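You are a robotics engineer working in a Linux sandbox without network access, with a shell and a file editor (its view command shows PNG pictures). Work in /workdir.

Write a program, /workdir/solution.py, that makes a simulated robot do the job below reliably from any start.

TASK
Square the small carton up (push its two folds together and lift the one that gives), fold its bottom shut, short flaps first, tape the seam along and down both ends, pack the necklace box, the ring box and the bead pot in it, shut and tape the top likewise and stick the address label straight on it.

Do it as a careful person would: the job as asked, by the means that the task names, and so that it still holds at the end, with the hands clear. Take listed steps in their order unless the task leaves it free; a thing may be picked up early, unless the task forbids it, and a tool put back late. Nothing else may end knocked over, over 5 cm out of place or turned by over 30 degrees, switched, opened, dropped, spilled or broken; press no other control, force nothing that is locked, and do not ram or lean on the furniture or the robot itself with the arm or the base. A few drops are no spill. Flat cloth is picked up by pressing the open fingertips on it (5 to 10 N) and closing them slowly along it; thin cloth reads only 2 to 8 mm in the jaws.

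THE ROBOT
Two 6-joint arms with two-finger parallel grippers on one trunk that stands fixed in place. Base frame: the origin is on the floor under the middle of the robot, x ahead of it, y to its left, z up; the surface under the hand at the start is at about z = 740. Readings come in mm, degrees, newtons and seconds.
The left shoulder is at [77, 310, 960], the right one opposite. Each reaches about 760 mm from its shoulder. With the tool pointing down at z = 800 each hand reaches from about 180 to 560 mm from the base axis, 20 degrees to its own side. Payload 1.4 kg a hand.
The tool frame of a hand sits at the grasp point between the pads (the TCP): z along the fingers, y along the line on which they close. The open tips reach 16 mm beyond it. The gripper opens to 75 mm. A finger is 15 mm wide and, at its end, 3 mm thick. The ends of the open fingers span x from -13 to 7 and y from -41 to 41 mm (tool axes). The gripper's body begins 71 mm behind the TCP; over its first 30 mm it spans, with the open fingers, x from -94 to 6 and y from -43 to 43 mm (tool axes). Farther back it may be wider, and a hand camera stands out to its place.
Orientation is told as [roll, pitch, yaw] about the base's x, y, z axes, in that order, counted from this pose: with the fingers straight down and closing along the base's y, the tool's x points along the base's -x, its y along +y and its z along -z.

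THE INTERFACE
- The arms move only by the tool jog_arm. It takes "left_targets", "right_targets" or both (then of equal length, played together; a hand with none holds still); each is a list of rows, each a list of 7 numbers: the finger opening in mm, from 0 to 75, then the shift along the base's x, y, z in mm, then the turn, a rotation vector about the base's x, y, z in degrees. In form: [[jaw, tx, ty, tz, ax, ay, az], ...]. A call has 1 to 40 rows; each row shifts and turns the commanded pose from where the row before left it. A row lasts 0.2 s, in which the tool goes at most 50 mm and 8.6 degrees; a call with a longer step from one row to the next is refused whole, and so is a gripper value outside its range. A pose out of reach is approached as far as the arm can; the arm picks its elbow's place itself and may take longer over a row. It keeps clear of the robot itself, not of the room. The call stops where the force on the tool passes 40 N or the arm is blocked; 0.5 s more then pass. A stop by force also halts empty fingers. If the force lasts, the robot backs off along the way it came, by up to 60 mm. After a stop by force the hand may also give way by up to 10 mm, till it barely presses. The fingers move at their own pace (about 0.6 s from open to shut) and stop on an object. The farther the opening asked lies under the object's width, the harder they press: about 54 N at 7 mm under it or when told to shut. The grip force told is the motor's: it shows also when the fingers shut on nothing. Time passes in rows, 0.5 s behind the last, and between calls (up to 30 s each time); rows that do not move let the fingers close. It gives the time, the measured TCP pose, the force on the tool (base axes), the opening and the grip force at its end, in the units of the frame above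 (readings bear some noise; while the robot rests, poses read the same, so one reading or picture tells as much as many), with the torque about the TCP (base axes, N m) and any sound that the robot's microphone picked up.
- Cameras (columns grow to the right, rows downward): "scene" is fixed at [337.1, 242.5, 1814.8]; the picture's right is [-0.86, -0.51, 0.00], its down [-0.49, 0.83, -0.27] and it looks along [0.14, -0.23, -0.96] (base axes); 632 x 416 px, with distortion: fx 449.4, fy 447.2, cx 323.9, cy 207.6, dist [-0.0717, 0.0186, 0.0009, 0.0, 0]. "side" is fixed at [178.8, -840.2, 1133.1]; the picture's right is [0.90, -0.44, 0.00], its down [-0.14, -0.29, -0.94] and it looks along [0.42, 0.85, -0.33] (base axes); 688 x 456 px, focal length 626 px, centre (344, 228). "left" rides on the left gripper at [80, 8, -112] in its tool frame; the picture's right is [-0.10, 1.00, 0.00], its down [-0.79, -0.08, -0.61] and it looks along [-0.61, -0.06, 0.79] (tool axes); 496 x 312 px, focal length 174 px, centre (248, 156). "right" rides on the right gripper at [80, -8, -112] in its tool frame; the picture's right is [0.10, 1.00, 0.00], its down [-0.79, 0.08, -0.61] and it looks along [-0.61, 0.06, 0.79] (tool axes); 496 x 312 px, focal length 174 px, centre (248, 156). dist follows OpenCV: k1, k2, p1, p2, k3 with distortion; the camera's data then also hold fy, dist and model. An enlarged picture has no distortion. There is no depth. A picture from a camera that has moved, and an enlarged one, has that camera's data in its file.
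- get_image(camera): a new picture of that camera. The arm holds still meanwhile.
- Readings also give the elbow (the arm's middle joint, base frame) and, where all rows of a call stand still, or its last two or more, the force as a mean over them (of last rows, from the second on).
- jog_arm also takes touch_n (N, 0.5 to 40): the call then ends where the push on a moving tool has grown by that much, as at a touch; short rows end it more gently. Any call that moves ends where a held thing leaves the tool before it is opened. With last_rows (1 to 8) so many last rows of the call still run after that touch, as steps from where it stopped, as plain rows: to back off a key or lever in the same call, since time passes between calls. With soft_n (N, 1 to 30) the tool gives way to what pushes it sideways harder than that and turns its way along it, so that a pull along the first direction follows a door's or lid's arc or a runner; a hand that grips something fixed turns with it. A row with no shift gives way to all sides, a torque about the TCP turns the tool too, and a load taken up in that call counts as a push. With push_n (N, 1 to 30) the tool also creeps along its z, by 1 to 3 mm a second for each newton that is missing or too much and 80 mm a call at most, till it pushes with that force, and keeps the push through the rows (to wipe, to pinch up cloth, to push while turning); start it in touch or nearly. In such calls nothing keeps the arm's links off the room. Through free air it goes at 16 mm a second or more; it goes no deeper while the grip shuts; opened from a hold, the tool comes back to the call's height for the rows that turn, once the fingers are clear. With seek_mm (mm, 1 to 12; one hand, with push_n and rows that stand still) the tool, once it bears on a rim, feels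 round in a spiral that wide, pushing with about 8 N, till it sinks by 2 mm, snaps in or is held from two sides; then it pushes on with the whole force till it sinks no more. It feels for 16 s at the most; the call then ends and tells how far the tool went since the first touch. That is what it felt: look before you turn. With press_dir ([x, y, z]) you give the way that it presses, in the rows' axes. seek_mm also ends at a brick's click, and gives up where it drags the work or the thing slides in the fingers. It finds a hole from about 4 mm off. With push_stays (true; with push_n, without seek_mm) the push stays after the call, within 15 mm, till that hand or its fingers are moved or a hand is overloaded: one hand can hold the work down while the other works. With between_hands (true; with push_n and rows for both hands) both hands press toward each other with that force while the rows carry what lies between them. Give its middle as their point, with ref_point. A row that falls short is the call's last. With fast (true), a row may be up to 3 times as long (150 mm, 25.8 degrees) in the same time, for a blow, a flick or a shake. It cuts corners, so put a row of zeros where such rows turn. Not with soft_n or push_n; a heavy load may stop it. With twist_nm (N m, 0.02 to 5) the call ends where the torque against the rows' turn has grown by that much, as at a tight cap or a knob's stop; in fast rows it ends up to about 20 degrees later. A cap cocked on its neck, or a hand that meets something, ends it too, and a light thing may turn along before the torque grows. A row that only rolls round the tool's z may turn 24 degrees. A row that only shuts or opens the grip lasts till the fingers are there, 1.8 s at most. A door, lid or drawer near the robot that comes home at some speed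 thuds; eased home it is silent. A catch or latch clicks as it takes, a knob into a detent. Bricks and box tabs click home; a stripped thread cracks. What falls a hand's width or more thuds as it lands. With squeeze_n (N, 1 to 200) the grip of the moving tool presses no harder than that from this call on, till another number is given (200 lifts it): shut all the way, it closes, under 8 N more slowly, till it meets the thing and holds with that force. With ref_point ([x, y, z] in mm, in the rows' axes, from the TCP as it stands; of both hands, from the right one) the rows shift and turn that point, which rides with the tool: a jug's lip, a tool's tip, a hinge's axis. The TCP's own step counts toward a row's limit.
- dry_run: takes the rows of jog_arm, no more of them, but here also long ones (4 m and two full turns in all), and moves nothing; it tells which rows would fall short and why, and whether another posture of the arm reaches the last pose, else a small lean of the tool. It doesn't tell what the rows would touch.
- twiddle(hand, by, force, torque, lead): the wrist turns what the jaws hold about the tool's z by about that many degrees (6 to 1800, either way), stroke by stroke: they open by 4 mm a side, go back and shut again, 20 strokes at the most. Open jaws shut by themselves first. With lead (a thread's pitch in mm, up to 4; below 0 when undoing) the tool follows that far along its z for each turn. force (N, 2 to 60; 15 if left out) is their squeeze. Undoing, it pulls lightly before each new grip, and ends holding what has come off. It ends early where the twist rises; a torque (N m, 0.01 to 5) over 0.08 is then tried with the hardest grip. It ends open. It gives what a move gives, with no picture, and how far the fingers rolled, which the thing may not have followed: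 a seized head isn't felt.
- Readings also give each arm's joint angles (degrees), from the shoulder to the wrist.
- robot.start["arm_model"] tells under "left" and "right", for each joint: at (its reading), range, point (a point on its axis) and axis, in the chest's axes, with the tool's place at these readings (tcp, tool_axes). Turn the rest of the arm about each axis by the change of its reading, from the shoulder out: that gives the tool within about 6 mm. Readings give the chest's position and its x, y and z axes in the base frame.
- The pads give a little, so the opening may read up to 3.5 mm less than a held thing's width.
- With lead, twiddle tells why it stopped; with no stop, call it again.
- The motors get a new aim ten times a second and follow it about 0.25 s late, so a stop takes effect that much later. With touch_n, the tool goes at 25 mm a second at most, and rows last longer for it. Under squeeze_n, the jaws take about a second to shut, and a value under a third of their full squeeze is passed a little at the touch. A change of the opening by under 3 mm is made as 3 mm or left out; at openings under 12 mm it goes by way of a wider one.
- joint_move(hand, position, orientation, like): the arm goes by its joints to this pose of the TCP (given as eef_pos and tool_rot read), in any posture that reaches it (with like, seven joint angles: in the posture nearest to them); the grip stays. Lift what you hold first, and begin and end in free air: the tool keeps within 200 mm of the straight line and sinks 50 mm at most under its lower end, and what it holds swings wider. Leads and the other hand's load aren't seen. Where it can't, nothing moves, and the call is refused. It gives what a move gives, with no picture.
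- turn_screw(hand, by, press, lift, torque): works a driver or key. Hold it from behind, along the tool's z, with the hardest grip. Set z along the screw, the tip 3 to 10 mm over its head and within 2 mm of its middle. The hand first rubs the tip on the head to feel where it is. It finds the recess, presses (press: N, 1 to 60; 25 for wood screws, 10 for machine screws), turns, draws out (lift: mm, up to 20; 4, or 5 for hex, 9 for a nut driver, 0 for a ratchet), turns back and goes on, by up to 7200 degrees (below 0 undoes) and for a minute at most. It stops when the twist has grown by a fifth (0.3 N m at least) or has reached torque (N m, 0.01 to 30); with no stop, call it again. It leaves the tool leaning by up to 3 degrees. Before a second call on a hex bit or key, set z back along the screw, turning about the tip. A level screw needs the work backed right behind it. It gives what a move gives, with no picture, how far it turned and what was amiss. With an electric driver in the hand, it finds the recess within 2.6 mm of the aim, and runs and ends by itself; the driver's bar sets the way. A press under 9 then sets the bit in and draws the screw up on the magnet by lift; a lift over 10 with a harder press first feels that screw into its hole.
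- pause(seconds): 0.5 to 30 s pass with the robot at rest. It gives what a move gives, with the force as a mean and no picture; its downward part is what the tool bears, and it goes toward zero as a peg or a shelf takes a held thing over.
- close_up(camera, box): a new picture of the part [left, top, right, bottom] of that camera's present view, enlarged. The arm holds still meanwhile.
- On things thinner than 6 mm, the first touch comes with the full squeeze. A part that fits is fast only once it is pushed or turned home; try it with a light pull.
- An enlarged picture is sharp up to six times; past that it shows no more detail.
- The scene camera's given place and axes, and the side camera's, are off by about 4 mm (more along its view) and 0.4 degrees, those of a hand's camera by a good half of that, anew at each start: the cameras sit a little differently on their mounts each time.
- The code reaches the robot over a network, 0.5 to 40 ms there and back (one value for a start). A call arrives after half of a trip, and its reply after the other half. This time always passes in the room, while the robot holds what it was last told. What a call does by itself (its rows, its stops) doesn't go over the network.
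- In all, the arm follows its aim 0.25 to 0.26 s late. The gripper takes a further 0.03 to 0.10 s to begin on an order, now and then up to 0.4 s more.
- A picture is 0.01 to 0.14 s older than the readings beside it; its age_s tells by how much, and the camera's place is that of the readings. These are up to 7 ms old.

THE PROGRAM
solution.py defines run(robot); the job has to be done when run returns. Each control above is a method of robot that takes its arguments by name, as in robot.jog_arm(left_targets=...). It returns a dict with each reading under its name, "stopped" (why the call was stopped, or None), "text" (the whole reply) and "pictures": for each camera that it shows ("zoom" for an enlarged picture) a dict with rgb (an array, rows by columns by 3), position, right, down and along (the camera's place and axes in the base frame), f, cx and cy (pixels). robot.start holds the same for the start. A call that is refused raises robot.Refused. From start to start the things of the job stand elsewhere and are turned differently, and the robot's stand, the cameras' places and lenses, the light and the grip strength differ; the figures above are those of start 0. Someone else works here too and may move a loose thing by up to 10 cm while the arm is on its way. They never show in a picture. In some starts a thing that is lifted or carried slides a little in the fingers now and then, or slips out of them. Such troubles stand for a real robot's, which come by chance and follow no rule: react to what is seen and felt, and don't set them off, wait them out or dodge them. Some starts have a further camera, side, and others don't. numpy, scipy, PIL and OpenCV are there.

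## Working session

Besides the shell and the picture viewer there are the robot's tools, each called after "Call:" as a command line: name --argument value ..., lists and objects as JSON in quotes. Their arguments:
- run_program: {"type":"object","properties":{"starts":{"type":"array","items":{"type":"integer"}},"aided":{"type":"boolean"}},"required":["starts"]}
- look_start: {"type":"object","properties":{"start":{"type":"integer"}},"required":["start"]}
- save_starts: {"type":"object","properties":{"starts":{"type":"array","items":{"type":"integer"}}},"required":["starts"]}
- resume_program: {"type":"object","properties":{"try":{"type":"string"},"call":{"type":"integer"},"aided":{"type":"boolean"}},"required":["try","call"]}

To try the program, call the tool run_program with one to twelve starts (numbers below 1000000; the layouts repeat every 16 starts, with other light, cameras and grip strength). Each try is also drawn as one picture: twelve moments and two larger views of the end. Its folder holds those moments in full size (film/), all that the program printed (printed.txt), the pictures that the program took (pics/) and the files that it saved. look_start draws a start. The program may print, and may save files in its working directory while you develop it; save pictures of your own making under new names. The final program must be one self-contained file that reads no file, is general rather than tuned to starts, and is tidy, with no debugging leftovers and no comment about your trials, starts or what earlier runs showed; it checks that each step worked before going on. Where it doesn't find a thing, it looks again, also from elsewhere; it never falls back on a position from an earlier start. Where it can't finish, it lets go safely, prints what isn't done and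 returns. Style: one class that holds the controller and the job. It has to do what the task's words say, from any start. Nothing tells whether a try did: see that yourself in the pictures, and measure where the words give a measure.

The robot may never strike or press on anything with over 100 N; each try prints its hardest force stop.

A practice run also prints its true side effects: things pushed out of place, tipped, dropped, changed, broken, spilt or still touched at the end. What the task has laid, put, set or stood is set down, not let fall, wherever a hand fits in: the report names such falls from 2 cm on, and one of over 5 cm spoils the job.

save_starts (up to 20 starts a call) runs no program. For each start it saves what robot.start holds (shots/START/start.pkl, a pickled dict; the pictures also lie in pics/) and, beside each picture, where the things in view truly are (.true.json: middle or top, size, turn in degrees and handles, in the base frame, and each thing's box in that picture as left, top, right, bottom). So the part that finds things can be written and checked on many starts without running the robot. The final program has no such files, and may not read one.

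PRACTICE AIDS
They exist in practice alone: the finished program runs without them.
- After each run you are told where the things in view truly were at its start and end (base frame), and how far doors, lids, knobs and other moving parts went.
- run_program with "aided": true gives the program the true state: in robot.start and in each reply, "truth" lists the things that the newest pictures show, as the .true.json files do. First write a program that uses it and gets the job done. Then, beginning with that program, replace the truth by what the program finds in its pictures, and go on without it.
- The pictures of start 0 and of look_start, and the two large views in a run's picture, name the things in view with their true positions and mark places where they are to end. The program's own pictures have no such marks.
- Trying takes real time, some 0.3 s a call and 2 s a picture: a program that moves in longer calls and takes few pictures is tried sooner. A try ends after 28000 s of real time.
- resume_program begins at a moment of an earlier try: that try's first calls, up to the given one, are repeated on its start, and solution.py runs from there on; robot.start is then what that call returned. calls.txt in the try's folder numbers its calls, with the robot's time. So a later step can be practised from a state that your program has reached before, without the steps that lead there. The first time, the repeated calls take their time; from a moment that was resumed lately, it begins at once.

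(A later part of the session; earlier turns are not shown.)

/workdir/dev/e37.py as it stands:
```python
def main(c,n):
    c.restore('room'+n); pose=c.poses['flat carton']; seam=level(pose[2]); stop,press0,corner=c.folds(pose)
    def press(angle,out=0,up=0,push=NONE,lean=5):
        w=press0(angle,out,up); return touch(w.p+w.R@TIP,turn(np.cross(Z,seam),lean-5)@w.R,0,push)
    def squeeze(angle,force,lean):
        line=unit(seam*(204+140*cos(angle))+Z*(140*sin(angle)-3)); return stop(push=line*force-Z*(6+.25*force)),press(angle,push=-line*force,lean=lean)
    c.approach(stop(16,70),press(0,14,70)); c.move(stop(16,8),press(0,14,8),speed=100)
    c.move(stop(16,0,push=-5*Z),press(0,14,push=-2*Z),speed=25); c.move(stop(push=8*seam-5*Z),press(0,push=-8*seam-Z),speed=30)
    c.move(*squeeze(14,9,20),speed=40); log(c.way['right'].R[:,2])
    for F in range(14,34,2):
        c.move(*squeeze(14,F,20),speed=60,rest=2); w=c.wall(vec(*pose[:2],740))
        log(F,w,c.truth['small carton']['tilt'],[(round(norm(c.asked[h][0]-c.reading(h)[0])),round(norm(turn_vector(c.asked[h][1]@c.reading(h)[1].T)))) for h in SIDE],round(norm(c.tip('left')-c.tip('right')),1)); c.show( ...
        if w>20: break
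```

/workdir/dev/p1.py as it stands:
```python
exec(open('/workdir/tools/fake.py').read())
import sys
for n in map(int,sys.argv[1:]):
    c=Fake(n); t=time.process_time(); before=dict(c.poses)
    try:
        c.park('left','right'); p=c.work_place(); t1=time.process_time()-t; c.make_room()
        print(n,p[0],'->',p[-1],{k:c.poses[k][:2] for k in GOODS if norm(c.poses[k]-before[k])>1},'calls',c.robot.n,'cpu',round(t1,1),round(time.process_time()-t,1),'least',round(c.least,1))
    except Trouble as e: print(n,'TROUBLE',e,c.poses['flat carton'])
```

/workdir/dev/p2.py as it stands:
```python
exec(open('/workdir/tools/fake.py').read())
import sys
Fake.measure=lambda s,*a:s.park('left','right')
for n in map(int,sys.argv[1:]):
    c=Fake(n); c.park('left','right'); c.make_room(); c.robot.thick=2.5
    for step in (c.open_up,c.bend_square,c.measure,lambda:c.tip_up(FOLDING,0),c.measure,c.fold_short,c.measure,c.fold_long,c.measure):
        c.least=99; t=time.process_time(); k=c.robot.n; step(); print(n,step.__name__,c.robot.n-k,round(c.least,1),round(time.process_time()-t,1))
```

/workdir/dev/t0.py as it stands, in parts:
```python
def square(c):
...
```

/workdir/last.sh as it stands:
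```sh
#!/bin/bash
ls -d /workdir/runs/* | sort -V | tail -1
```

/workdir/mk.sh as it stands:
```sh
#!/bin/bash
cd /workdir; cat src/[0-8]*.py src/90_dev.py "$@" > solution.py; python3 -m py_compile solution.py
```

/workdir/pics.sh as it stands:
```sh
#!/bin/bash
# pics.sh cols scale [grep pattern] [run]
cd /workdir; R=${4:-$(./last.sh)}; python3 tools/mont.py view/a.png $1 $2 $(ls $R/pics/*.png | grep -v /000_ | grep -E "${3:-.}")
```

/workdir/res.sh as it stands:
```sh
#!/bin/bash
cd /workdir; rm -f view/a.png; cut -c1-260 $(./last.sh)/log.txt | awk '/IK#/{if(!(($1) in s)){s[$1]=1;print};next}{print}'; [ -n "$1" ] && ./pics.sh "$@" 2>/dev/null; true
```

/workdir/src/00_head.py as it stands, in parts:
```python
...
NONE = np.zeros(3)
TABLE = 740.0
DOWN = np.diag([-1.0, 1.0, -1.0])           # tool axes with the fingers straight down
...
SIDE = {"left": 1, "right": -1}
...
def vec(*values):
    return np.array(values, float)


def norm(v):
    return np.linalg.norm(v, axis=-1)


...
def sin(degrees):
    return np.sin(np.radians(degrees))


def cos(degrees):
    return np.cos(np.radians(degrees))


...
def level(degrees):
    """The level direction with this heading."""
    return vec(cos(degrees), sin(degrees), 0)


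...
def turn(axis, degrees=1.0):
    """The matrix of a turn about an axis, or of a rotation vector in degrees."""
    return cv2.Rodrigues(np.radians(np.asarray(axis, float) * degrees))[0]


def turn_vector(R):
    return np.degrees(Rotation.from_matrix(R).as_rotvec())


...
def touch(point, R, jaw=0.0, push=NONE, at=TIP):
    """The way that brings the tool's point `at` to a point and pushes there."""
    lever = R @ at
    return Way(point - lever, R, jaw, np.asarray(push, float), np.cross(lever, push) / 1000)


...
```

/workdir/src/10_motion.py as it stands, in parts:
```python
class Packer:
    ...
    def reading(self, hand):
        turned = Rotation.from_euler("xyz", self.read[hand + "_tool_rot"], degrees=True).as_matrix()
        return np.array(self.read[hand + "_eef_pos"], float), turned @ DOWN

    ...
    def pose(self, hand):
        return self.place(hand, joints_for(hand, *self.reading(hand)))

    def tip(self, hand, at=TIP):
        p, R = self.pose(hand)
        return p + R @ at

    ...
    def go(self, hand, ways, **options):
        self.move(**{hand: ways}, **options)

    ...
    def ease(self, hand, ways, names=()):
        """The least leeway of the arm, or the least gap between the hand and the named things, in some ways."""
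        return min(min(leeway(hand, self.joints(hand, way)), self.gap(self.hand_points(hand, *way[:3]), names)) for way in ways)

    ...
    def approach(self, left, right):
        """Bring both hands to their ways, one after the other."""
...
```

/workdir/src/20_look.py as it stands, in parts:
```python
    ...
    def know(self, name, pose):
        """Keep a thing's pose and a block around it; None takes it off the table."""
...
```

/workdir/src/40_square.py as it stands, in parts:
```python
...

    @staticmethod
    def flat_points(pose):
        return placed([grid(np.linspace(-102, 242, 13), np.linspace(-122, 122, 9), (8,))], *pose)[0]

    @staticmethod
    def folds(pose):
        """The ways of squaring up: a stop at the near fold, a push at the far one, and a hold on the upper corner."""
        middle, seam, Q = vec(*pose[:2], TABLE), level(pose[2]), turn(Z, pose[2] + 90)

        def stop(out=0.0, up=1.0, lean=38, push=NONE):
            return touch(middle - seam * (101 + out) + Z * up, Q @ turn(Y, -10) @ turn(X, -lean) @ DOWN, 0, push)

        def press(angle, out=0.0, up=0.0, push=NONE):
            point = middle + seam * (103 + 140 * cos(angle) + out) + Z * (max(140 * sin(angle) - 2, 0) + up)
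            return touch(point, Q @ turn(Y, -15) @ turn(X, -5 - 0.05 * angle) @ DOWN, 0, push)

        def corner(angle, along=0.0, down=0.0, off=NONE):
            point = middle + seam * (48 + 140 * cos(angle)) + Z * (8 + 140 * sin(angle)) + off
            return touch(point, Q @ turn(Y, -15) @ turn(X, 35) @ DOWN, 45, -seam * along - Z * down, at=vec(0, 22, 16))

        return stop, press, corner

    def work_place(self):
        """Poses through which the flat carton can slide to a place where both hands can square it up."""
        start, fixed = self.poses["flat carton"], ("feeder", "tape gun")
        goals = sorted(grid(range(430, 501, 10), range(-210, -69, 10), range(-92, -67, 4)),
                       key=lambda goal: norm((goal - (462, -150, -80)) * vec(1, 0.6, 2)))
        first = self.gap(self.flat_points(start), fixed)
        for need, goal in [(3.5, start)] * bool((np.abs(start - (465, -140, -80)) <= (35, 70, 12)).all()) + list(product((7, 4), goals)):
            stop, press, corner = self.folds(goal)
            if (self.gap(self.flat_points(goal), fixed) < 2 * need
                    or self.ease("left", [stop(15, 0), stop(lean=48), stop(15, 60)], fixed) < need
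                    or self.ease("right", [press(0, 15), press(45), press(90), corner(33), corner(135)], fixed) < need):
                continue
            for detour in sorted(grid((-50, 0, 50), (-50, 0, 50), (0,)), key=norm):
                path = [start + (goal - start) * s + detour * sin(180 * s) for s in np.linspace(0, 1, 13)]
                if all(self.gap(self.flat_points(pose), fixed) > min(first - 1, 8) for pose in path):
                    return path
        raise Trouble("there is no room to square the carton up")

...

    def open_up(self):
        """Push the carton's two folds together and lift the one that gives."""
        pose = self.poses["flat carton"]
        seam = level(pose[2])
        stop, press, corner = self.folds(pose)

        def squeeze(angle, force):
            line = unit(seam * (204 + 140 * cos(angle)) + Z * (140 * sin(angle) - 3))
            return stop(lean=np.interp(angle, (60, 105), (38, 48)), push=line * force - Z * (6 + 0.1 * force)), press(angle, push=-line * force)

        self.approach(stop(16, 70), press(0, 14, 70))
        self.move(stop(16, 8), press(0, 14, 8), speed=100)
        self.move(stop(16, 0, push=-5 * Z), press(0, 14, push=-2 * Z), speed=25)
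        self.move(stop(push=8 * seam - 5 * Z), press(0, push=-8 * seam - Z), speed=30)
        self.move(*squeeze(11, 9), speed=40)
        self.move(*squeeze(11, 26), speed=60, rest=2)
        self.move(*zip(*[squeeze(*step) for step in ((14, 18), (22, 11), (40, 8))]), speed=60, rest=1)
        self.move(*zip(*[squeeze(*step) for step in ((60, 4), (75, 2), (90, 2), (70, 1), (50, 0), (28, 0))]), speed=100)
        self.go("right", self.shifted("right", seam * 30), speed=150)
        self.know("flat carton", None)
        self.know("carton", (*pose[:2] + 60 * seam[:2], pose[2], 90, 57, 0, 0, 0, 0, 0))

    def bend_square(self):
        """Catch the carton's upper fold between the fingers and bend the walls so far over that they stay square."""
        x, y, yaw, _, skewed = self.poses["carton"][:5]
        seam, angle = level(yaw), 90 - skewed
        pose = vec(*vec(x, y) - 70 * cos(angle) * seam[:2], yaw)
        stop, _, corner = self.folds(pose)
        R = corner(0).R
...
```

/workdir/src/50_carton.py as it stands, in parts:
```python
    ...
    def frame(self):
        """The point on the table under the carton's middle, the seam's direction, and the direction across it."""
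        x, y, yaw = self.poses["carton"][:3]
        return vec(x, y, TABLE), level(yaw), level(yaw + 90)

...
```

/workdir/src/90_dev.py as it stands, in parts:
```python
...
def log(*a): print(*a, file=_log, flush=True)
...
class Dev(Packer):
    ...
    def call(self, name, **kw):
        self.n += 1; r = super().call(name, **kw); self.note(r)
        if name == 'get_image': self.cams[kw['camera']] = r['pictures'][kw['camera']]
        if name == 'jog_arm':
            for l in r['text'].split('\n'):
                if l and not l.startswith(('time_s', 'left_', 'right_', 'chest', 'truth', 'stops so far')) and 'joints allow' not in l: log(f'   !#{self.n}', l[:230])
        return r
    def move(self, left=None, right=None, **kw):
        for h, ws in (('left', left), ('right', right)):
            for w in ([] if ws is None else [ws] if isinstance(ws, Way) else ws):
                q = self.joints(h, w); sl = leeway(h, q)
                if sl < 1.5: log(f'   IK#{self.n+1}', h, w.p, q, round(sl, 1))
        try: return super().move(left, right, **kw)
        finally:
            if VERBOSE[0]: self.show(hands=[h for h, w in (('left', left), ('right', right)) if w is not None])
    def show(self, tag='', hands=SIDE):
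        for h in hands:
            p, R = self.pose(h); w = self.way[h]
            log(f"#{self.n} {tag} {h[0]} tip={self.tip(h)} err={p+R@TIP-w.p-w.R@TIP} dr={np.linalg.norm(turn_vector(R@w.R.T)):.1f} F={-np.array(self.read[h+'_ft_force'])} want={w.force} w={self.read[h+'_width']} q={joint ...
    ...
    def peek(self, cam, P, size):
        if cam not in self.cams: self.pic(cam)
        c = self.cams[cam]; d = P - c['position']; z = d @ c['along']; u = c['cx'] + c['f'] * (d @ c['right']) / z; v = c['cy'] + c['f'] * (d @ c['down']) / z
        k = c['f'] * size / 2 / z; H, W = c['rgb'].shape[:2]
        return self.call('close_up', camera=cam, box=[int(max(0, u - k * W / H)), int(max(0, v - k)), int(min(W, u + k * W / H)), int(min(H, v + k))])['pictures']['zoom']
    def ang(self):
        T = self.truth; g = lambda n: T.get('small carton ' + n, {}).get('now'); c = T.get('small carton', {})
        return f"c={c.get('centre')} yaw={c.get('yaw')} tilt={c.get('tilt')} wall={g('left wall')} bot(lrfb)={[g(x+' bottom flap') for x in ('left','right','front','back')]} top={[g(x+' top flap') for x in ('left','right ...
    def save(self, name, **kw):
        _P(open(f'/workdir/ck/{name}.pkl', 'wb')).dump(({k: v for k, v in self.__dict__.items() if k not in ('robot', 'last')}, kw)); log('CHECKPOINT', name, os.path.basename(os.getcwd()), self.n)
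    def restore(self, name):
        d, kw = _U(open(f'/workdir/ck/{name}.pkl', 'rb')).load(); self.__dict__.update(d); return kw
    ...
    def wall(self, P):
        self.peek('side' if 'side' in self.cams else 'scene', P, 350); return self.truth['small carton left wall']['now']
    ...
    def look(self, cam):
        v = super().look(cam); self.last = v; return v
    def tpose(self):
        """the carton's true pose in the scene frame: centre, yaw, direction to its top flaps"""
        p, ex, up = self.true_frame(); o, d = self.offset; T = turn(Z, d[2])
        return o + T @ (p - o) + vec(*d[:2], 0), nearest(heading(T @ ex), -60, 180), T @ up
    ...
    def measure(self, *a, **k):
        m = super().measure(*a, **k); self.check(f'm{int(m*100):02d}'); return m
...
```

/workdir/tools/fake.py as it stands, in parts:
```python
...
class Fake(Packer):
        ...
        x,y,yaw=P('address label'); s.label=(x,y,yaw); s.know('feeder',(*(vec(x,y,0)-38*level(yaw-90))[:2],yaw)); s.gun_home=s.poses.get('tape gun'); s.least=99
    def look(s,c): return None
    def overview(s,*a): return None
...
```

Call:
resume_program --try "077_start27" --call 78 --aided true

```text
start 27: the program ran to its end; ended at 183 s after 17 calls; force stops 0; side effects: none; picture: runs/079_start27/film.png
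truly, at the start (base frame, mm): small carton middle [419.0, -272.0, 742.0], turned -63.0 degrees; necklace box middle [412.0, 84.0, 753.0], turned 177.0 degrees; small carton inside top [379.0, -292.0, 813.0], turned -63.0 degrees; ring box middle [364.0, -50.0, 758.0], turned 149.0 degrees; bead pot middle [404.0, 209.0, 767.0], turned 14.0 degrees; address label middle [556.0, 36.0, 815.0], turned -127.0 degrees; small carton left bottom flap middle [332.0, -282.0, 748.0], turned to 0.0 degrees (shut 90.0, open 0.0); small carton front bottom flap middle [342.0, -310.0, 742.0], turned to 0.0 degrees (shut 90.0, open 0.0); small carton left wall middle [405.0, -245.0, 748.0], turned to 2.0 degrees (shut 90.0, open 0.0); small carton back bottom flap middle [405.0, -435.0, 751.0], turned to 0.0 degrees (shut 90.0, open 0.0); small carton left top flap middle [479.0, -208.0, 748.0], turned to 0.0 degrees (shut 90.0, open 0.0); small carton back wall middle [482.0, -396.0, 751.0], turned to 178.0 degrees (shut 90.0, open 0.0); small carton front top flap middle [496.0, -233.0, 742.0], turned to 0.0 degrees (shut 90.0, open 0.0); small carton right bottom flap middle [422.0, -460.0, 744.0], turned to -0.0 degrees (shut 90.0, open 0.0); small carton back top flap middle [559.0, -358.0, 751.0], turned to 0.0 degrees (shut 90.0, open 0.0); red tape gun middle [498.0, -563.0, 769.0], turned 5.0 degrees
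truly, at the end (base frame, mm): necklace box middle [380.0, 304.0, 753.0], turned -139.0 degrees; small carton inside top [394.0, -206.0, 813.0], turned -76.0 degrees; ring box middle [494.0, 181.0, 758.0], turned 150.0 degrees; bead pot middle [404.0, 209.0, 767.0], turned 14.0 degrees; address label middle [556.0, 36.0, 815.0], turned -127.0 degrees; small carton left wall middle [429.0, -166.0, 748.0], turned to 2.0 degrees (shut 90.0, open 0.0); small carton right wall middle [479.0, -360.0, 744.0], turned to 2.0 degrees (shut 90.0, open 0.0); small carton left bottom flap middle [349.0, -186.0, 748.0], turned to 0.0 degrees (shut 90.0, open 0.0); small carton back wall middle [472.0, -330.0, 751.0], turned to 178.0 degrees (shut 90.0, open 0.0); small carton right top flap middle [559.0, -339.0, 744.0], turned to -0.0 degrees (shut 90.0, open 0.0); small carton right bottom flap middle [399.0, -380.0, 744.0], turned to -0.0 degrees (shut 90.0, open 0.0); red tape gun middle [498.0, -563.0, 769.0], turned 5.0 degrees; small carton left top flap middle [509.0, -145.0, 748.0], turned to 0.0 degrees (shut 90.0, open 0.0); small carton front bottom flap middle [353.0, -216.0, 742.0], turned to 0.0 degrees (shut 90.0, open 0.0); small carton back top flap middle [555.0, -309.0, 750.0], turned to 0.1 degrees (shut 90.0, open 0.0); small carton back bottom flap middle [388.0, -352.0, 750.0], turned to 0.1 degrees (shut 90.0, open 0.0)
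truly, parts that move: small carton left bottom flap turns from 90 (shut) to 0 (open) degrees: 0 at the start, 0 to 0 on the way, 0 at the end; small carton front bottom flap turns from 90 (shut) to 0 (open) degrees: 0 at the start, 0 to 0 on the way, 0 at the end; small carton left wall turns from 90 (shut) to 0 (open) degrees: 2 at the start, 2 to 2 on the way, 2 at the end; small carton back bottom flap turns from 90 (shut) to 0 (open) degrees: 0 at the start, 0 to 0.1 on the way, 0.1 at the end; small carton left top flap turns from 90 (shut) to 0 (open) degrees: 0 at the start, 0 to 0 on the way, 0 at the end; small carton back wall turns from 90 (shut) to 0 (open) degrees: 178 at the start, 178 to 178 on the way, 178 at the end; small carton front top flap turns from 90 (shut) to 0 (open) degrees: 0 at the start, 0 to 0 on the way, 0 at the end; small carton right bottom flap turns from 90 (shut) to 0 (open) degrees: -0 at the start, -0 to -0 on the way, -0 at the end
FAILED Trouble('an arm was stopped (stopped in row 4 (right hand): the arm was blocked; the commanded pose is now the measured one)')
```

```bash
cd /workdir && ./res.sh | cut -c1-130
```

```text
[ 0.2  0.2 -1. ]
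14 2.0 5 [(42, 8), (93, 21)] 333.7
#86  l tip=[ 410.9 -103.4  743.1] err=[-2.7 -4.4  2.1] dr=1.1 F=[  3.1 -12.6  -8.6] want=[  3.7 -13.4  -8.2] w=0.0 q=[40. 52. 95. 
#86  r tip=[ 502.  -423.   772.5] err=[-1.7  3.6  0.7] dr=0.6 F=[-4.8 13.  -0.1] want=[-3.7 13.4 -1.3] w=0.0 q=[-20.  49.  79.  43
16 2.0 5 [(53, 11), (105, 24)] 332.3
#88  l tip=[ 411.  -103.8  743.3] err=[-2.6 -4.8  2.3] dr=1.3 F=[  4.1 -15.   -7.4] want=[  4.2 -15.4  -8.6] w=0.0 q=[40. 52. 95. 
#88  r tip=[ 502.  -422.1  771.7] err=[-1.8  4.6 -0.2] dr=0.8 F=[-3.3 14.  -1.1] want=[-4.2 15.4 -1.4] w=0.0 q=[-20.  49.  78.  43
18 2.0 5 [(65, 13), (117, 26)] 331.0
#90  l tip=[ 411.2 -103.9  743.6] err=[-2.4 -4.9  2.6] dr=1.3 F=[  4.5 -17.9  -8.5] want=[  4.8 -17.3  -8.9] w=0.0 q=[40. 52. 95. 
#90  r tip=[ 500.  -421.6  769.9] err=[-3.8  5.  -1.9] dr=1.3 F=[-1.9 14.9 -1.3] want=[-4.8 17.3 -1.6] w=0.0 q=[-20.  50.  79.  43
20 2.0 5 [(77, 15), (129, 29)] 329.6
#92  l tip=[ 411.3 -104.5  744.1] err=[-2.4 -5.5  3.1] dr=1.5 F=[  5.6 -19.3  -8.6] want=[  5.3 -19.2  -9.2] w=0.0 q=[40. 52. 95. 
#92  r tip=[ 500.1 -420.8  770.5] err=[-3.6  5.8 -1.4] dr=1.4 F=[-4.8 19.  -0.9] want=[-5.3 19.2 -1.8] w=0.0 q=[-20.  50.  78.  44
22 2.0 5 [(89, 18), (140, 31)] 328.4
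#94  l tip=[ 411.4 -104.9  744.3] err=[-2.3 -5.9  3.3] dr=1.6 F=[  6.4 -20.1  -9.3] want=[  5.8 -21.1  -9.5] w=0.0 q=[40. 52. 95. 
#94  r tip=[ 498.7 -420.4  769.8] err=[-5.   6.2 -2. ] dr=1.9 F=[-6.  20.9 -1.1] want=[-5.8 21.1 -2. ] w=0.0 q=[-20.  50.  78.  44
   !#95 stopped in row 4 (right hand): the arm was blocked; the commanded pose is now the measured one
  File "solution.py", line 453, in move
    self.play({hand: line[first:first + 41] for hand, line in stations.items()}, options)
    ~~~~~~~~~^^^^^^^^^^^^^^^^^^^^^^^^^^^^^^^^^^^^^^^^^^^^^^^^^^^^^^^^^^^^^^^^^^^^^^^^^^^^
  File "solution.py", line 479, in play
    raise Trouble(f"an arm was stopped ({reply['stopped'] or 'out of reach'})")
<run_path>.Trouble: an arm was stopped (stopped in row 4 (right hand): the arm was blocked; the commanded pose is now the measured
```

```bash
cd /workdir && python3 - <<'E'
s=open('dev/e37.py').read()
a=s.index("    for F in range(14")
s=s[:a]+'''    c.move(*squeeze(14,18,26),speed=60,rest=2)
    for F in (20,23,26,30):
        r=c.call('jog_arm',left_targets=[[0.]*7]*15,right_targets=[[0.]*7]*15,push_n=F,between_hands=True); w=c.wall(vec(*pose[:2],740))
        log(F,w,c.truth['small carton']['tilt'],round(norm(c.tip('left')-c.tip('right')),1),c.pose('right')[1][:,2]); c.show()
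        if w>20 or r['stopped']: break
'''
open('dev/e37.py','w').write(s)
E
./mk.sh dev/e37.py
```

```text
(no output)
```

Call:
resume_program --try "077_start27" --call 78 --aided true

```text
start 27: the program ran to its end; ended at 184 s after 11 calls; force stops 0; side effects: none; picture: runs/080_start27/film.png
truly, at the start (base frame, mm): small carton middle [419.0, -272.0, 742.0], turned -63.0 degrees; necklace box middle [412.0, 84.0, 753.0], turned 177.0 degrees; small carton inside top [379.0, -292.0, 813.0], turned -63.0 degrees; ring box middle [364.0, -50.0, 758.0], turned 149.0 degrees; bead pot middle [404.0, 209.0, 767.0], turned 14.0 degrees; address label middle [556.0, 36.0, 815.0], turned -127.0 degrees; small carton left bottom flap middle [332.0, -282.0, 748.0], turned to 0.0 degrees (shut 90.0, open 0.0); small carton front bottom flap middle [342.0, -310.0, 742.0], turned to 0.0 degrees (shut 90.0, open 0.0); small carton left wall middle [405.0, -245.0, 748.0], turned to 2.0 degrees (shut 90.0, open 0.0); small carton back bottom flap middle [405.0, -435.0, 751.0], turned to 0.0 degrees (shut 90.0, open 0.0); small carton left top flap middle [479.0, -208.0, 748.0], turned to 0.0 degrees (shut 90.0, open 0.0); small carton back wall middle [482.0, -396.0, 751.0], turned to 178.0 degrees (shut 90.0, open 0.0); small carton front top flap middle [496.0, -233.0, 742.0], turned to 0.0 degrees (shut 90.0, open 0.0); small carton right bottom flap middle [422.0, -460.0, 744.0], turned to -0.0 degrees (shut 90.0, open 0.0); small carton back top flap middle [559.0, -358.0, 751.0], turned to 0.0 degrees (shut 90.0, open 0.0); red tape gun middle [498.0, -563.0, 769.0], turned 5.0 degrees
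truly, at the end (base frame, mm): necklace box middle [380.0, 304.0, 753.0], turned -139.0 degrees; small carton inside top [404.0, -213.0, 814.0], turned -73.0 degrees; ring box middle [494.0, 181.0, 758.0], turned 150.0 degrees; bead pot middle [404.0, 209.0, 767.0], turned 14.0 degrees; address label middle [556.0, 36.0, 815.0], turned -127.0 degrees; small carton left wall middle [438.0, -171.0, 748.0], turned to 2.0 degrees (shut 90.0, open 0.0); small carton right wall middle [496.0, -363.0, 744.0], turned to 2.0 degrees (shut 90.0, open 0.0); small carton left bottom flap middle [359.0, -195.0, 748.0], turned to 0.0 degrees (shut 90.0, open 0.0); red tape gun middle [498.0, -563.0, 769.0], turned 5.0 degrees; small carton back wall middle [487.0, -334.0, 751.0], turned to 178.0 degrees (shut 90.0, open 0.0); small carton right top flap middle [575.0, -339.0, 744.0], turned to -0.0 degrees (shut 90.0, open 0.0); small carton right bottom flap middle [417.0, -386.0, 744.0], turned to -0.0 degrees (shut 90.0, open 0.0); small carton left top flap middle [517.0, -147.0, 748.0], turned to 0.0 degrees (shut 90.0, open 0.0); small carton front bottom flap middle [364.0, -225.0, 742.0], turned to -0.0 degrees (shut 90.0, open 0.0); small carton back top flap middle [570.0, -309.0, 750.0], turned to 0.1 degrees (shut 90.0, open 0.0); small carton back bottom flap middle [405.0, -359.0, 750.0], turned to 0.1 degrees (shut 90.0, open 0.0)
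truly, parts that move: small carton left bottom flap turns from 90 (shut) to 0 (open) degrees: 0 at the start, 0 to 0 on the way, 0 at the end; small carton front bottom flap turns from 90 (shut) to 0 (open) degrees: 0 at the start, 0 to 0 on the way, -0 at the end; small carton left wall turns from 90 (shut) to 0 (open) degrees: 2 at the start, 2 to 2 on the way, 2 at the end; small carton back bottom flap turns from 90 (shut) to 0 (open) degrees: 0 at the start, 0 to 0.1 on the way, 0.1 at the end; small carton left top flap turns from 90 (shut) to 0 (open) degrees: 0 at the start, 0 to 0 on the way, 0 at the end; small carton back wall turns from 90 (shut) to 0 (open) degrees: 178 at the start, 178 to 178 on the way, 178 at the end; small carton front top flap turns from 90 (shut) to 0 (open) degrees: 0 at the start, 0 to 0 on the way, 0 at the end; small carton right bottom flap turns from 90 (shut) to 0 (open) degrees: -0 at the start, -0 to -0 on the way, -0 at the end
```

```bash
cd /workdir && ./res.sh 3 .7 zoom | cut -c1-200
```

```text
[ 0.2  0.2 -1. ]
20 2.0 4 329.3 [ 0.2  0.3 -0.9]
#87  l tip=[ 412.1 -105.8  743.6] err=[-1.6 -6.9  2.6] dr=1.3 F=[  4.8 -21.4 -11.5] want=[  4.8 -17.3  -8.9] w=0.0 q=[40. 53. 92.  3. 76. 52.]
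#87  r tip=[ 507.2 -420.2  767.4] err=[ 3.4  6.5 -4.4] dr=1.6 F=[-5.7 19.1 -1.3] want=[-4.8 17.3 -1.6] w=0.0 q=[-22.  53.  74.  46.  68. -33.]
   !#88 stopped in row 15 (right hand): the arm was blocked; the commanded pose is now the measured one
23 2.0 4 360.1 [ 0.3  0.2 -0.9]
#89  l tip=[ 411.6 -103.3  743.6] err=[-2.1 -4.3  2.6] dr=4.9 F=[-0.8  0.4 -1.2] want=[  4.8 -17.3  -8.9] w=0.0 q=[40. 53. 88. 10. 78. 52.]
#89  r tip=[ 533.5 -441.   770.8] err=[ 29.8 -14.4  -1.1] dr=10.7 F=[-0.   0.5  0.7] want=[-4.8 17.3 -1.6] w=0.0 q=[-21.  51.  76.  38.  72. -33.]
```

```bash
cd /workdir && for r in 01[0-9] 02[0-8]; do :; done; for d in runs/0{07,08,09,10,11,12,13,14,15,16,17,18,19,20,21,22,23,24,25,26,27,28}_*; do f=$d/log.txt; [ -f $f ] || f=$d/printed.txt; n=$(grep -c "wall" $f); echo "$d: $(grep -oE "(F[0-9]+ r|th[0-9]+ r|walls?=[0-9.]+|tilt=[0-9]+)" $f | head -42 | sed 's/walls\?=/w/; s/tilt=/t/; s/ r//' | tr '\n' ' ')"; done | grep " w" | cut -c1-260
```

```text
runs/007_start2: t0 w2.0 th8 t0 w2.0 th16 t0 w2.0 th30 t0 w2.0 th45 t0 w2.0 th60 t0 w2.0 th75 t0 w2.0 th90 t0 w2.0 th100 t0 w2.0 th110 t0 w2.0 t0 w2.0 t0 w2.0 
runs/008_start2: t0 w2.0 th8 t0 w2.0 th16 t3 w2.0 th30 t8 w2.0 th45 t13 w2.0 th60 t18 w2.0 th75 t24 w2.0 th90 t29 w2.0 th100 t31 w2.0 th110 t0 w2.0 t0 w2.0 t0 w2.0 
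runs/009_start2: F8 t1 w2.0 F8 t0 w2.0 F12 t0 w2.0 F16 t0 w2.0 F20 t0 w2.0 F24 t0 w2.0 F28 t0 w2.0 F32 t0 w2.0 
runs/010_start2: F10 t0 w2.0 F14 t0 w2.0 F18 t0 w2.0 F22 t0 w2.0 F26 t0 w2.0 F30 t0 w2.0 F34 t0 w2.0 F38 t1 w2.0 
runs/012_start2: F8 t0 w2.0 F8 t1 w2.0 F12 t1 w2.0 F16 t2 w2.0 F20 t1 w2.0 F24 t1 w2.1 F28 t1 w2.1 F32 t0 w2.0 
runs/013_start2: F8 t1 w2.0 F12 t1 w2.0 F16 t1 w2.0 F20 t1 w2.0 F24 t0 w5.5 
runs/014_start2: F12 t1 w2.0 F16 t2 w2.0 F20 t0 w6.8 th10 t0 w8.4 th16 t2 w9.0 th25 t6 w7.9 th40 t12 w7.9 th60 t19 w7.9 th80 t0 w75.9 th90 t1 w88.8 t1 w67.9 t1 w67.6 
runs/019_start2: t1 w90.4 t0 w36.0 t1 w116.7 t0 w57.4 t5 w135.0 t2 w77.9 t2 w77.7 
runs/020_start2: t1 w90.0 t0 w40.5 t1 w101.0 t0 w101.7 t0 w123.9 t0 w67.7 
runs/021_start2: t30 w2.1 t6 w2.0 t6 w2.0 
runs/024_start2: t1 w111.0 t0 w113.5 t0 w117.8 t0 w120.0 t0 w67.8 t0 w38.8 t0 w38.8 t0 w30.0 
runs/026_start2: t1 w102.0 t0 w65.4 t0 w44.4 t0 w39.3 t0 w30.7 t0 w30.7 t0 w26.4 t0 w26.4 t0 w26.0 
runs/027_start2: t0 w17.1 t0 w17.1 t0 w17.1 t0 w17.1 t0 w17.1 t0 w17.1 t0 w17.1 
runs/028_start2: t1 w101.5 t0 w100.8 t0 w135.0 t0 w84.8 
```

```bash
cd /workdir && python3 - <<'E'
s=open('src/40_square.py').read()
a=s.index("    @staticmethod\n    def folds(pose):"); b=s.index("    def work_place(self):")
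s=s[:a]+'''    @staticmethod
    def folds(pose):
        """The ways of squaring up: a stop at the near fold, the far fold on a pad, and that fold between the fingertips."""
        seam, Q = level(pose[2]), turn(Z, pose[2] + 90)
        near = vec(*pose[:2], TABLE) - seam * 106

        def stop(up=0.0, lean=38, along=0.0, down=0.0):
            return touch(near - seam * 2 + Z * up, Q @ turn(Y, -10) @ turn(X, -lean) @ DOWN, 0, seam * along - Z * down)

        def scoop(rise, lean=35, depth=87, force=0.0, off=NONE):
            line = seam * cos(rise) + Z * sin(rise)
            return touch(near + line * 342 + Z * 6 + off, Q @ turn(Y, -15) @ turn(X, lean) @ DOWN, 70, -line * force, vec(0, -35, 16 - depth))

        def corner(angle, along=0.0, down=0.0, off=NONE):
            point = near + seam * (143 + 140 * cos(angle) - 40 * cos(angle) / sin(angle)) + Z * (6 + 140 * sin(angle))
            return touch(point + off, scoop(0).R, 70, -seam * along - Z * down, vec(0, 35, 16))

        return stop, scoop, corner

'''+s[b:]
s=s.replace("stop, press, corner = self.folds(goal)","stop, scoop, corner = self.folds(goal)")
s=s.replace('''[stop(15, 0), stop(lean=48), stop(15, 60)], fixed) < need
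                    or self.ease("right", [press(0, 15), press(45), press(90), corner(33), corner(135)], fixed) < need):''','''[stop(), stop(lean=48), stop(60)], fixed) < need
                    or self.ease("right", [scoop(0, 20, 4, off=level(goal[2]) * 18 + Z * up) for up in (0, 50)]
                                 + [scoop(12, 35, 30), scoop(35), corner(65), corner(135)], fixed) < need):''')
a=s.index("    def open_up(self):")
s=s[:a]+'''    def open_up(self):
        """Push the carton's two folds together, lift the one that gives, and bend the walls so far over that they stay square."""
        pose = self.poses["flat carton"]
        seam = level(pose[2])
        stop, scoop, corner = self.folds(pose)
        self.approach(stop(60), scoop(0, 20, 4, off=seam * 18 + Z * 50))
        self.move(stop(8), scoop(0, 20, 4, off=seam * 18 + Z * 6), speed=100, rest=1)
        self.move(stop(down=6), scoop(0, 20, 4, off=seam * 18 - Z * 6), speed=25)
        self.move(stop(along=4, down=6), scoop(0, 20, 4, 6, -Z * 2), speed=30)
        self.go("right", [scoop(*step, 6) for step in ((6, 25, 5), (12, 35, 30), (20, 35, 70), (27, 35, 87), (35, 35, 87))], speed=70)
        self.know("flat carton", None)
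        self.know("carton", (*pose[:2] + 4 * seam[:2], pose[2], 90, 9, 0, 0, 0, 0, 0))
        spans = []
        for force in range(12, 37, 3):
            self.move(stop(along=0.65 * force, down=6), scoop(35, force=force), speed=60, rest=2)
            spans.append(norm(self.tip("left") - self.tip("right", vec(0, -35, -71))))
            self.trace(force, spans)
            if len(spans) > 1 and spans[-1] < spans[-2] - 8:
                break
        self.move(stop(along=4, down=6), scoop(35, force=6, off=-(seam * cos(35) + Z * sin(35)) * 15), speed=100)
        self.move([stop(0, lean, 3, 6) for lean in (40, 44, 48)], [corner(*step) for step in ((65, 4, 1), (85, 3.5, 2), (105, 2, 7))], speed=80)
        self.trace(105, spans)
        self.go("left", [stop(lean=48), stop(lean=48)._replace(p=stop(lean=48).p - stop(lean=42).R[:, 2] * 200)])
        self.go("right", [corner(120, 1, 7), corner(135, 0, 7)], speed=80, rest=2)
        self.trace(135, spans)
        self.go("right", [corner(120, 0, 1), corner(105), corner(90), corner(78, off=Z * 4), corner(78, off=Z * 60 + seam * 25)], speed=70)

'''
open('src/40_square.py','w').write(s)
s=open('tools/fake.py').read()
s=s.replace("    def look(s,c): return None","    def trace(s,*a): pass\n    def look(s,c): return None")
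open('tools/fake.py','w').write(s)
s=open('src/90_dev.py').read()
s=s.replace("    def tpose(self):","""    def trace(self, tag, *a):
        self.peek('side' if 'side' in self.cams else 'scene', self.frame()[0] + Z * 100, 450)
        log(tag, self.ang()[:62], [(round(norm(self.asked[h][0]-self.reading(h)[0])), round(norm(turn_vector(self.asked[h][1]@self.reading(h)[1].T)))) for h in SIDE], [np.array(x)[-1:] for x in a]); self.show()
    def tpose(self):""")
open('src/90_dev.py','w').write(s)
E
sed -i 's/c.open_up,c.bend_square,/c.open_up,/' dev/p2.py
(python3 dev/p2.py 2 14 11 | grep -v "lambda\|fold_" > /tmp/a.txt & python3 dev/p1.py 0 8 11 14 15 9| cut -c1-60 > /tmp/b.txt; wait); cat /tmp/a.txt /tmp/b.txt
cat > dev/e37.py <<'E'
def main(c,n):
    c.restore('room'+n); c.open_up(); c.measure(10,0); c.save('sq'+n)
E
./mk.sh dev/e37.py
```

```text
2 open_up 13 30.6 0.5
14 open_up 13 14.8 0.3
11 open_up 13 9.1 0.4
0 [ 552. -164.  -96.] -> [ 460. -150.  -80.] {'necklace box'
8 [ 475. -180.  -90.] -> [ 460. -150.  -80.] {'ring box': ar
11 [ 419. -271.  -63.] -> [ 440. -170.  -76.] {'necklace box
14 [ 424. -192.  -79.] -> [ 440. -170.  -80.] {'necklace box
15 [413. -93. -92.] -> [ 460. -110.  -84.] {'necklace box': 
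9 [ 432. -261.  -61.] -> [ 460. -150.  -80.] {'necklace box'
```

Call:
resume_program --try "077_start27" --call 78 --aided true

```text
start 27: the program ran to its end; ended at 188 s after 21 calls; force stops 0; side effects: order carton right is still touched; order carton left is still touched; picture: runs/081_start27/film.png
truly, at the start (base frame, mm): small carton middle [419.0, -272.0, 742.0], turned -63.0 degrees; necklace box middle [412.0, 84.0, 753.0], turned 177.0 degrees; small carton inside top [379.0, -292.0, 813.0], turned -63.0 degrees; ring box middle [364.0, -50.0, 758.0], turned 149.0 degrees; bead pot middle [404.0, 209.0, 767.0], turned 14.0 degrees; address label middle [556.0, 36.0, 815.0], turned -127.0 degrees; small carton left bottom flap middle [332.0, -282.0, 748.0], turned to 0.0 degrees (shut 90.0, open 0.0); small carton front bottom flap middle [342.0, -310.0, 742.0], turned to 0.0 degrees (shut 90.0, open 0.0); small carton left wall middle [405.0, -245.0, 748.0], turned to 2.0 degrees (shut 90.0, open 0.0); small carton back bottom flap middle [405.0, -435.0, 751.0], turned to 0.0 degrees (shut 90.0, open 0.0); small carton left top flap middle [479.0, -208.0, 748.0], turned to 0.0 degrees (shut 90.0, open 0.0); small carton back wall middle [482.0, -396.0, 751.0], turned to 178.0 degrees (shut 90.0, open 0.0); small carton front top flap middle [496.0, -233.0, 742.0], turned to 0.0 degrees (shut 90.0, open 0.0); small carton right bottom flap middle [422.0, -460.0, 744.0], turned to -0.0 degrees (shut 90.0, open 0.0); small carton back top flap middle [559.0, -358.0, 751.0], turned to 0.0 degrees (shut 90.0, open 0.0); red tape gun middle [498.0, -563.0, 769.0], turned 5.0 degrees
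truly, at the end (base frame, mm): necklace box middle [380.0, 304.0, 753.0], turned -139.0 degrees; small carton inside top [400.0, -172.0, 844.0], turned -59.0 degrees; ring box middle [494.0, 181.0, 758.0], turned 150.0 degrees; bead pot middle [404.0, 209.0, 767.0], turned 14.0 degrees; address label middle [556.0, 36.0, 815.0], turned -127.0 degrees; small carton right wall middle [534.0, -305.0, 841.0], turned to 2.0 degrees (shut 90.0, open 0.0); small carton left wall middle [436.0, -145.0, 773.0], turned to 2.0 degrees (shut 90.0, open 0.0); small carton back wall middle [518.0, -279.0, 836.0], turned to 178.0 degrees (shut 90.0, open 0.0); small carton right bottom flap middle [463.0, -348.0, 841.0], turned to -0.0 degrees (shut 90.0, open 0.0); small carton right top flap middle [604.0, -262.0, 841.0], turned to -0.0 degrees (shut 90.0, open 0.0); small carton left top flap middle [506.0, -102.0, 773.0], turned to 0.0 degrees (shut 90.0, open 0.0); small carton left bottom flap middle [365.0, -187.0, 773.0], turned to 0.0 degrees (shut 90.0, open 0.0); small carton back bottom flap middle [444.0, -324.0, 836.0], turned to 0.0 degrees (shut 90.0, open 0.0); small carton back top flap middle [591.0, -234.0, 836.0], turned to 0.0 degrees (shut 90.0, open 0.0); small carton front top flap middle [525.0, -126.0, 777.0], turned to 0.0 degrees (shut 90.0, open 0.0); small carton front bottom flap middle [378.0, -215.0, 777.0], turned to 0.0 degrees (shut 90.0, open 0.0)
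truly, parts that move: small carton left bottom flap turns from 90 (shut) to 0 (open) degrees: 0 at the start, 0 to 0 on the way, 0 at the end; small carton front bottom flap turns from 90 (shut) to 0 (open) degrees: 0 at the start, 0 to 0 on the way, 0 at the end; small carton left wall turns from 90 (shut) to 0 (open) degrees: 2 at the start, 2 to 2 on the way, 2 at the end; small carton back bottom flap turns from 90 (shut) to 0 (open) degrees: 0 at the start, 0 to 0 on the way, 0 at the end; small carton left top flap turns from 90 (shut) to 0 (open) degrees: 0 at the start, 0 to 0 on the way, 0 at the end; small carton back wall turns from 90 (shut) to 0 (open) degrees: 178 at the start, 178 to 178 on the way, 178 at the end; small carton front top flap turns from 90 (shut) to 0 (open) degrees: 0 at the start, 0 to 0 on the way, 0 at the end; small carton right bottom flap turns from 90 (shut) to 0 (open) degrees: -0 at the start, -0 to -0 on the way, -0 at the end
FAILED Trouble('an arm was stopped (stopped in row 4 (right hand): the arm was blocked; the commanded pose is now the measured one)')
```

```bash
cd /workdir && ./res.sh 4 .46 zoom | cut -c1-200 | sed 's/ w=.*//'
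```

```text
12 c=[441.0, -172.0, 786.0] yaw=-65.0 tilt=26 wall=2.0 bot(lrfb)= [(20, 4), (93, 22)] [array([382.1])]
#86  l tip=[407.7 -91.3 741.9] err=[-4.2  0.9  1.9] dr=1.3 F=[ 4.7 -9.8 -7.7] want=[ 2.1 -7.5 -6. ]
#86  r tip=[ 519.9 -321.4  888.9] err=[ 41.3 -36.3  -3.8] dr=12.7 F=[-6.1 12.7 -6.8] want=[-2.6  9.5 -6.9]
15 c=[441.0, -172.0, 786.0] yaw=-65.0 tilt=26 wall=2.0 bot(lrfb)= [(31, 7), (103, 25)] [array([379.8])]
#88  l tip=[407.8 -91.8 742.4] err=[-4.1  0.5  2.4] dr=1.3 F=[  4.9 -11.4  -8.6] want=[ 2.6 -9.4 -6. ]
#88  r tip=[ 523.4 -318.9  887.6] err=[ 44.9 -33.8  -5.1] dr=13.2 F=[-3.4 12.9 -8.1] want=[-3.3 11.8 -8.6]
18 c=[441.0, -172.0, 786.0] yaw=-65.0 tilt=26 wall=2.0 bot(lrfb)= [(44, 9), (113, 28)] [array([378.3])]
#90  l tip=[407.7 -92.3 742.6] err=[-4.1 -0.   2.6] dr=1.5 F=[  4.2 -13.6  -7.7] want=[  3.1 -11.3  -6. ]
#90  r tip=[ 525.3 -317.9  886.1] err=[ 46.7 -32.9  -6.6] dr=13.5 F=[-7.7 15.8 -8.7] want=[ -3.9  14.2 -10.3]
21 c=[441.0, -172.0, 786.0] yaw=-65.0 tilt=26 wall=2.0 bot(lrfb)= [(57, 12), (122, 30)] [array([375.8])]
#92  l tip=[407.8 -92.8 742.9] err=[-4.  -0.6  2.9] dr=1.5 F=[  5.1 -15.   -7.4] want=[  3.6 -13.2  -6. ]
#92  r tip=[ 526.2 -316.5  884.2] err=[ 47.7 -31.5  -8.5] dr=13.6 F=[-8.9 18.  -9. ] want=[ -4.6  16.6 -12. ]
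24 c=[441.0, -172.0, 786.0] yaw=-65.0 tilt=26 wall=2.0 bot(lrfb)= [(71, 15), (132, 33)] [array([372.9])]
#94  l tip=[408.  -93.2 743.2] err=[-3.8 -1.   3.2] dr=1.5 F=[  5.8 -16.6  -7.3] want=[  4.1 -15.   -6. ]
#94  r tip=[ 529.6 -313.9  881.7] err=[ 51.1 -28.9 -11. ] dr=14.1 F=[-10.3  18.7  -9.1] want=[ -5.2  19.  -13.8]
27 c=[441.0, -172.0, 786.0] yaw=-65.0 tilt=26 wall=2.0 bot(lrfb)= [(84, 17), (141, 36)] [array([370.7])]
#96  l tip=[408.2 -93.9 743.5] err=[-3.6 -1.7  3.5] dr=1.5 F=[  4.9 -18.7  -7.4] want=[  4.7 -16.9  -6. ]
#96  r tip=[ 532.1 -311.4  881.3] err=[ 53.5 -26.4 -11.4] dr=14.5 F=[-9.4 19.  -9.9] want=[ -5.9  21.3 -15.5]
30 c=[441.0, -172.0, 786.0] yaw=-65.0 tilt=26 wall=2.0 bot(lrfb)= [(98, 20), (150, 39)] [array([368.7])]
#98  l tip=[408.2 -94.3 743.9] err=[-3.6 -2.1  3.9] dr=1.6 F=[  6.5 -21.4  -7.1] want=[  5.2 -18.8  -6. ]
#98  r tip=[ 535.2 -308.9  880.4] err=[ 56.7 -23.8 -12.3] dr=15.1 F=[-10.9  20.5 -10.7] want=[ -6.5  23.7 -17.2]
   !#99 stopped in row 4 (right hand): the arm was blocked; the commanded pose is now the measured one
  File "solution.py", line 453, in move
    self.play({hand: line[first:first + 41] for hand, line in stations.items()}, options)
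    ~~~~~~~~~^^^^^^^^^^^^^^^^^^^^^^^^^^^^^^^^^^^^^^^^^^^^^^^^^^^^^^^^^^^^^^^^^^^^^^^^^^^^
  File "solution.py", line 479, in play
    raise Trouble(f"an arm was stopped ({reply['stopped'] or 'out of reach'})")
<run_path>.Trouble: an arm was stopped (stopped in row 4 (right hand): the arm was blocked; the commanded pose is now the measured one)
```

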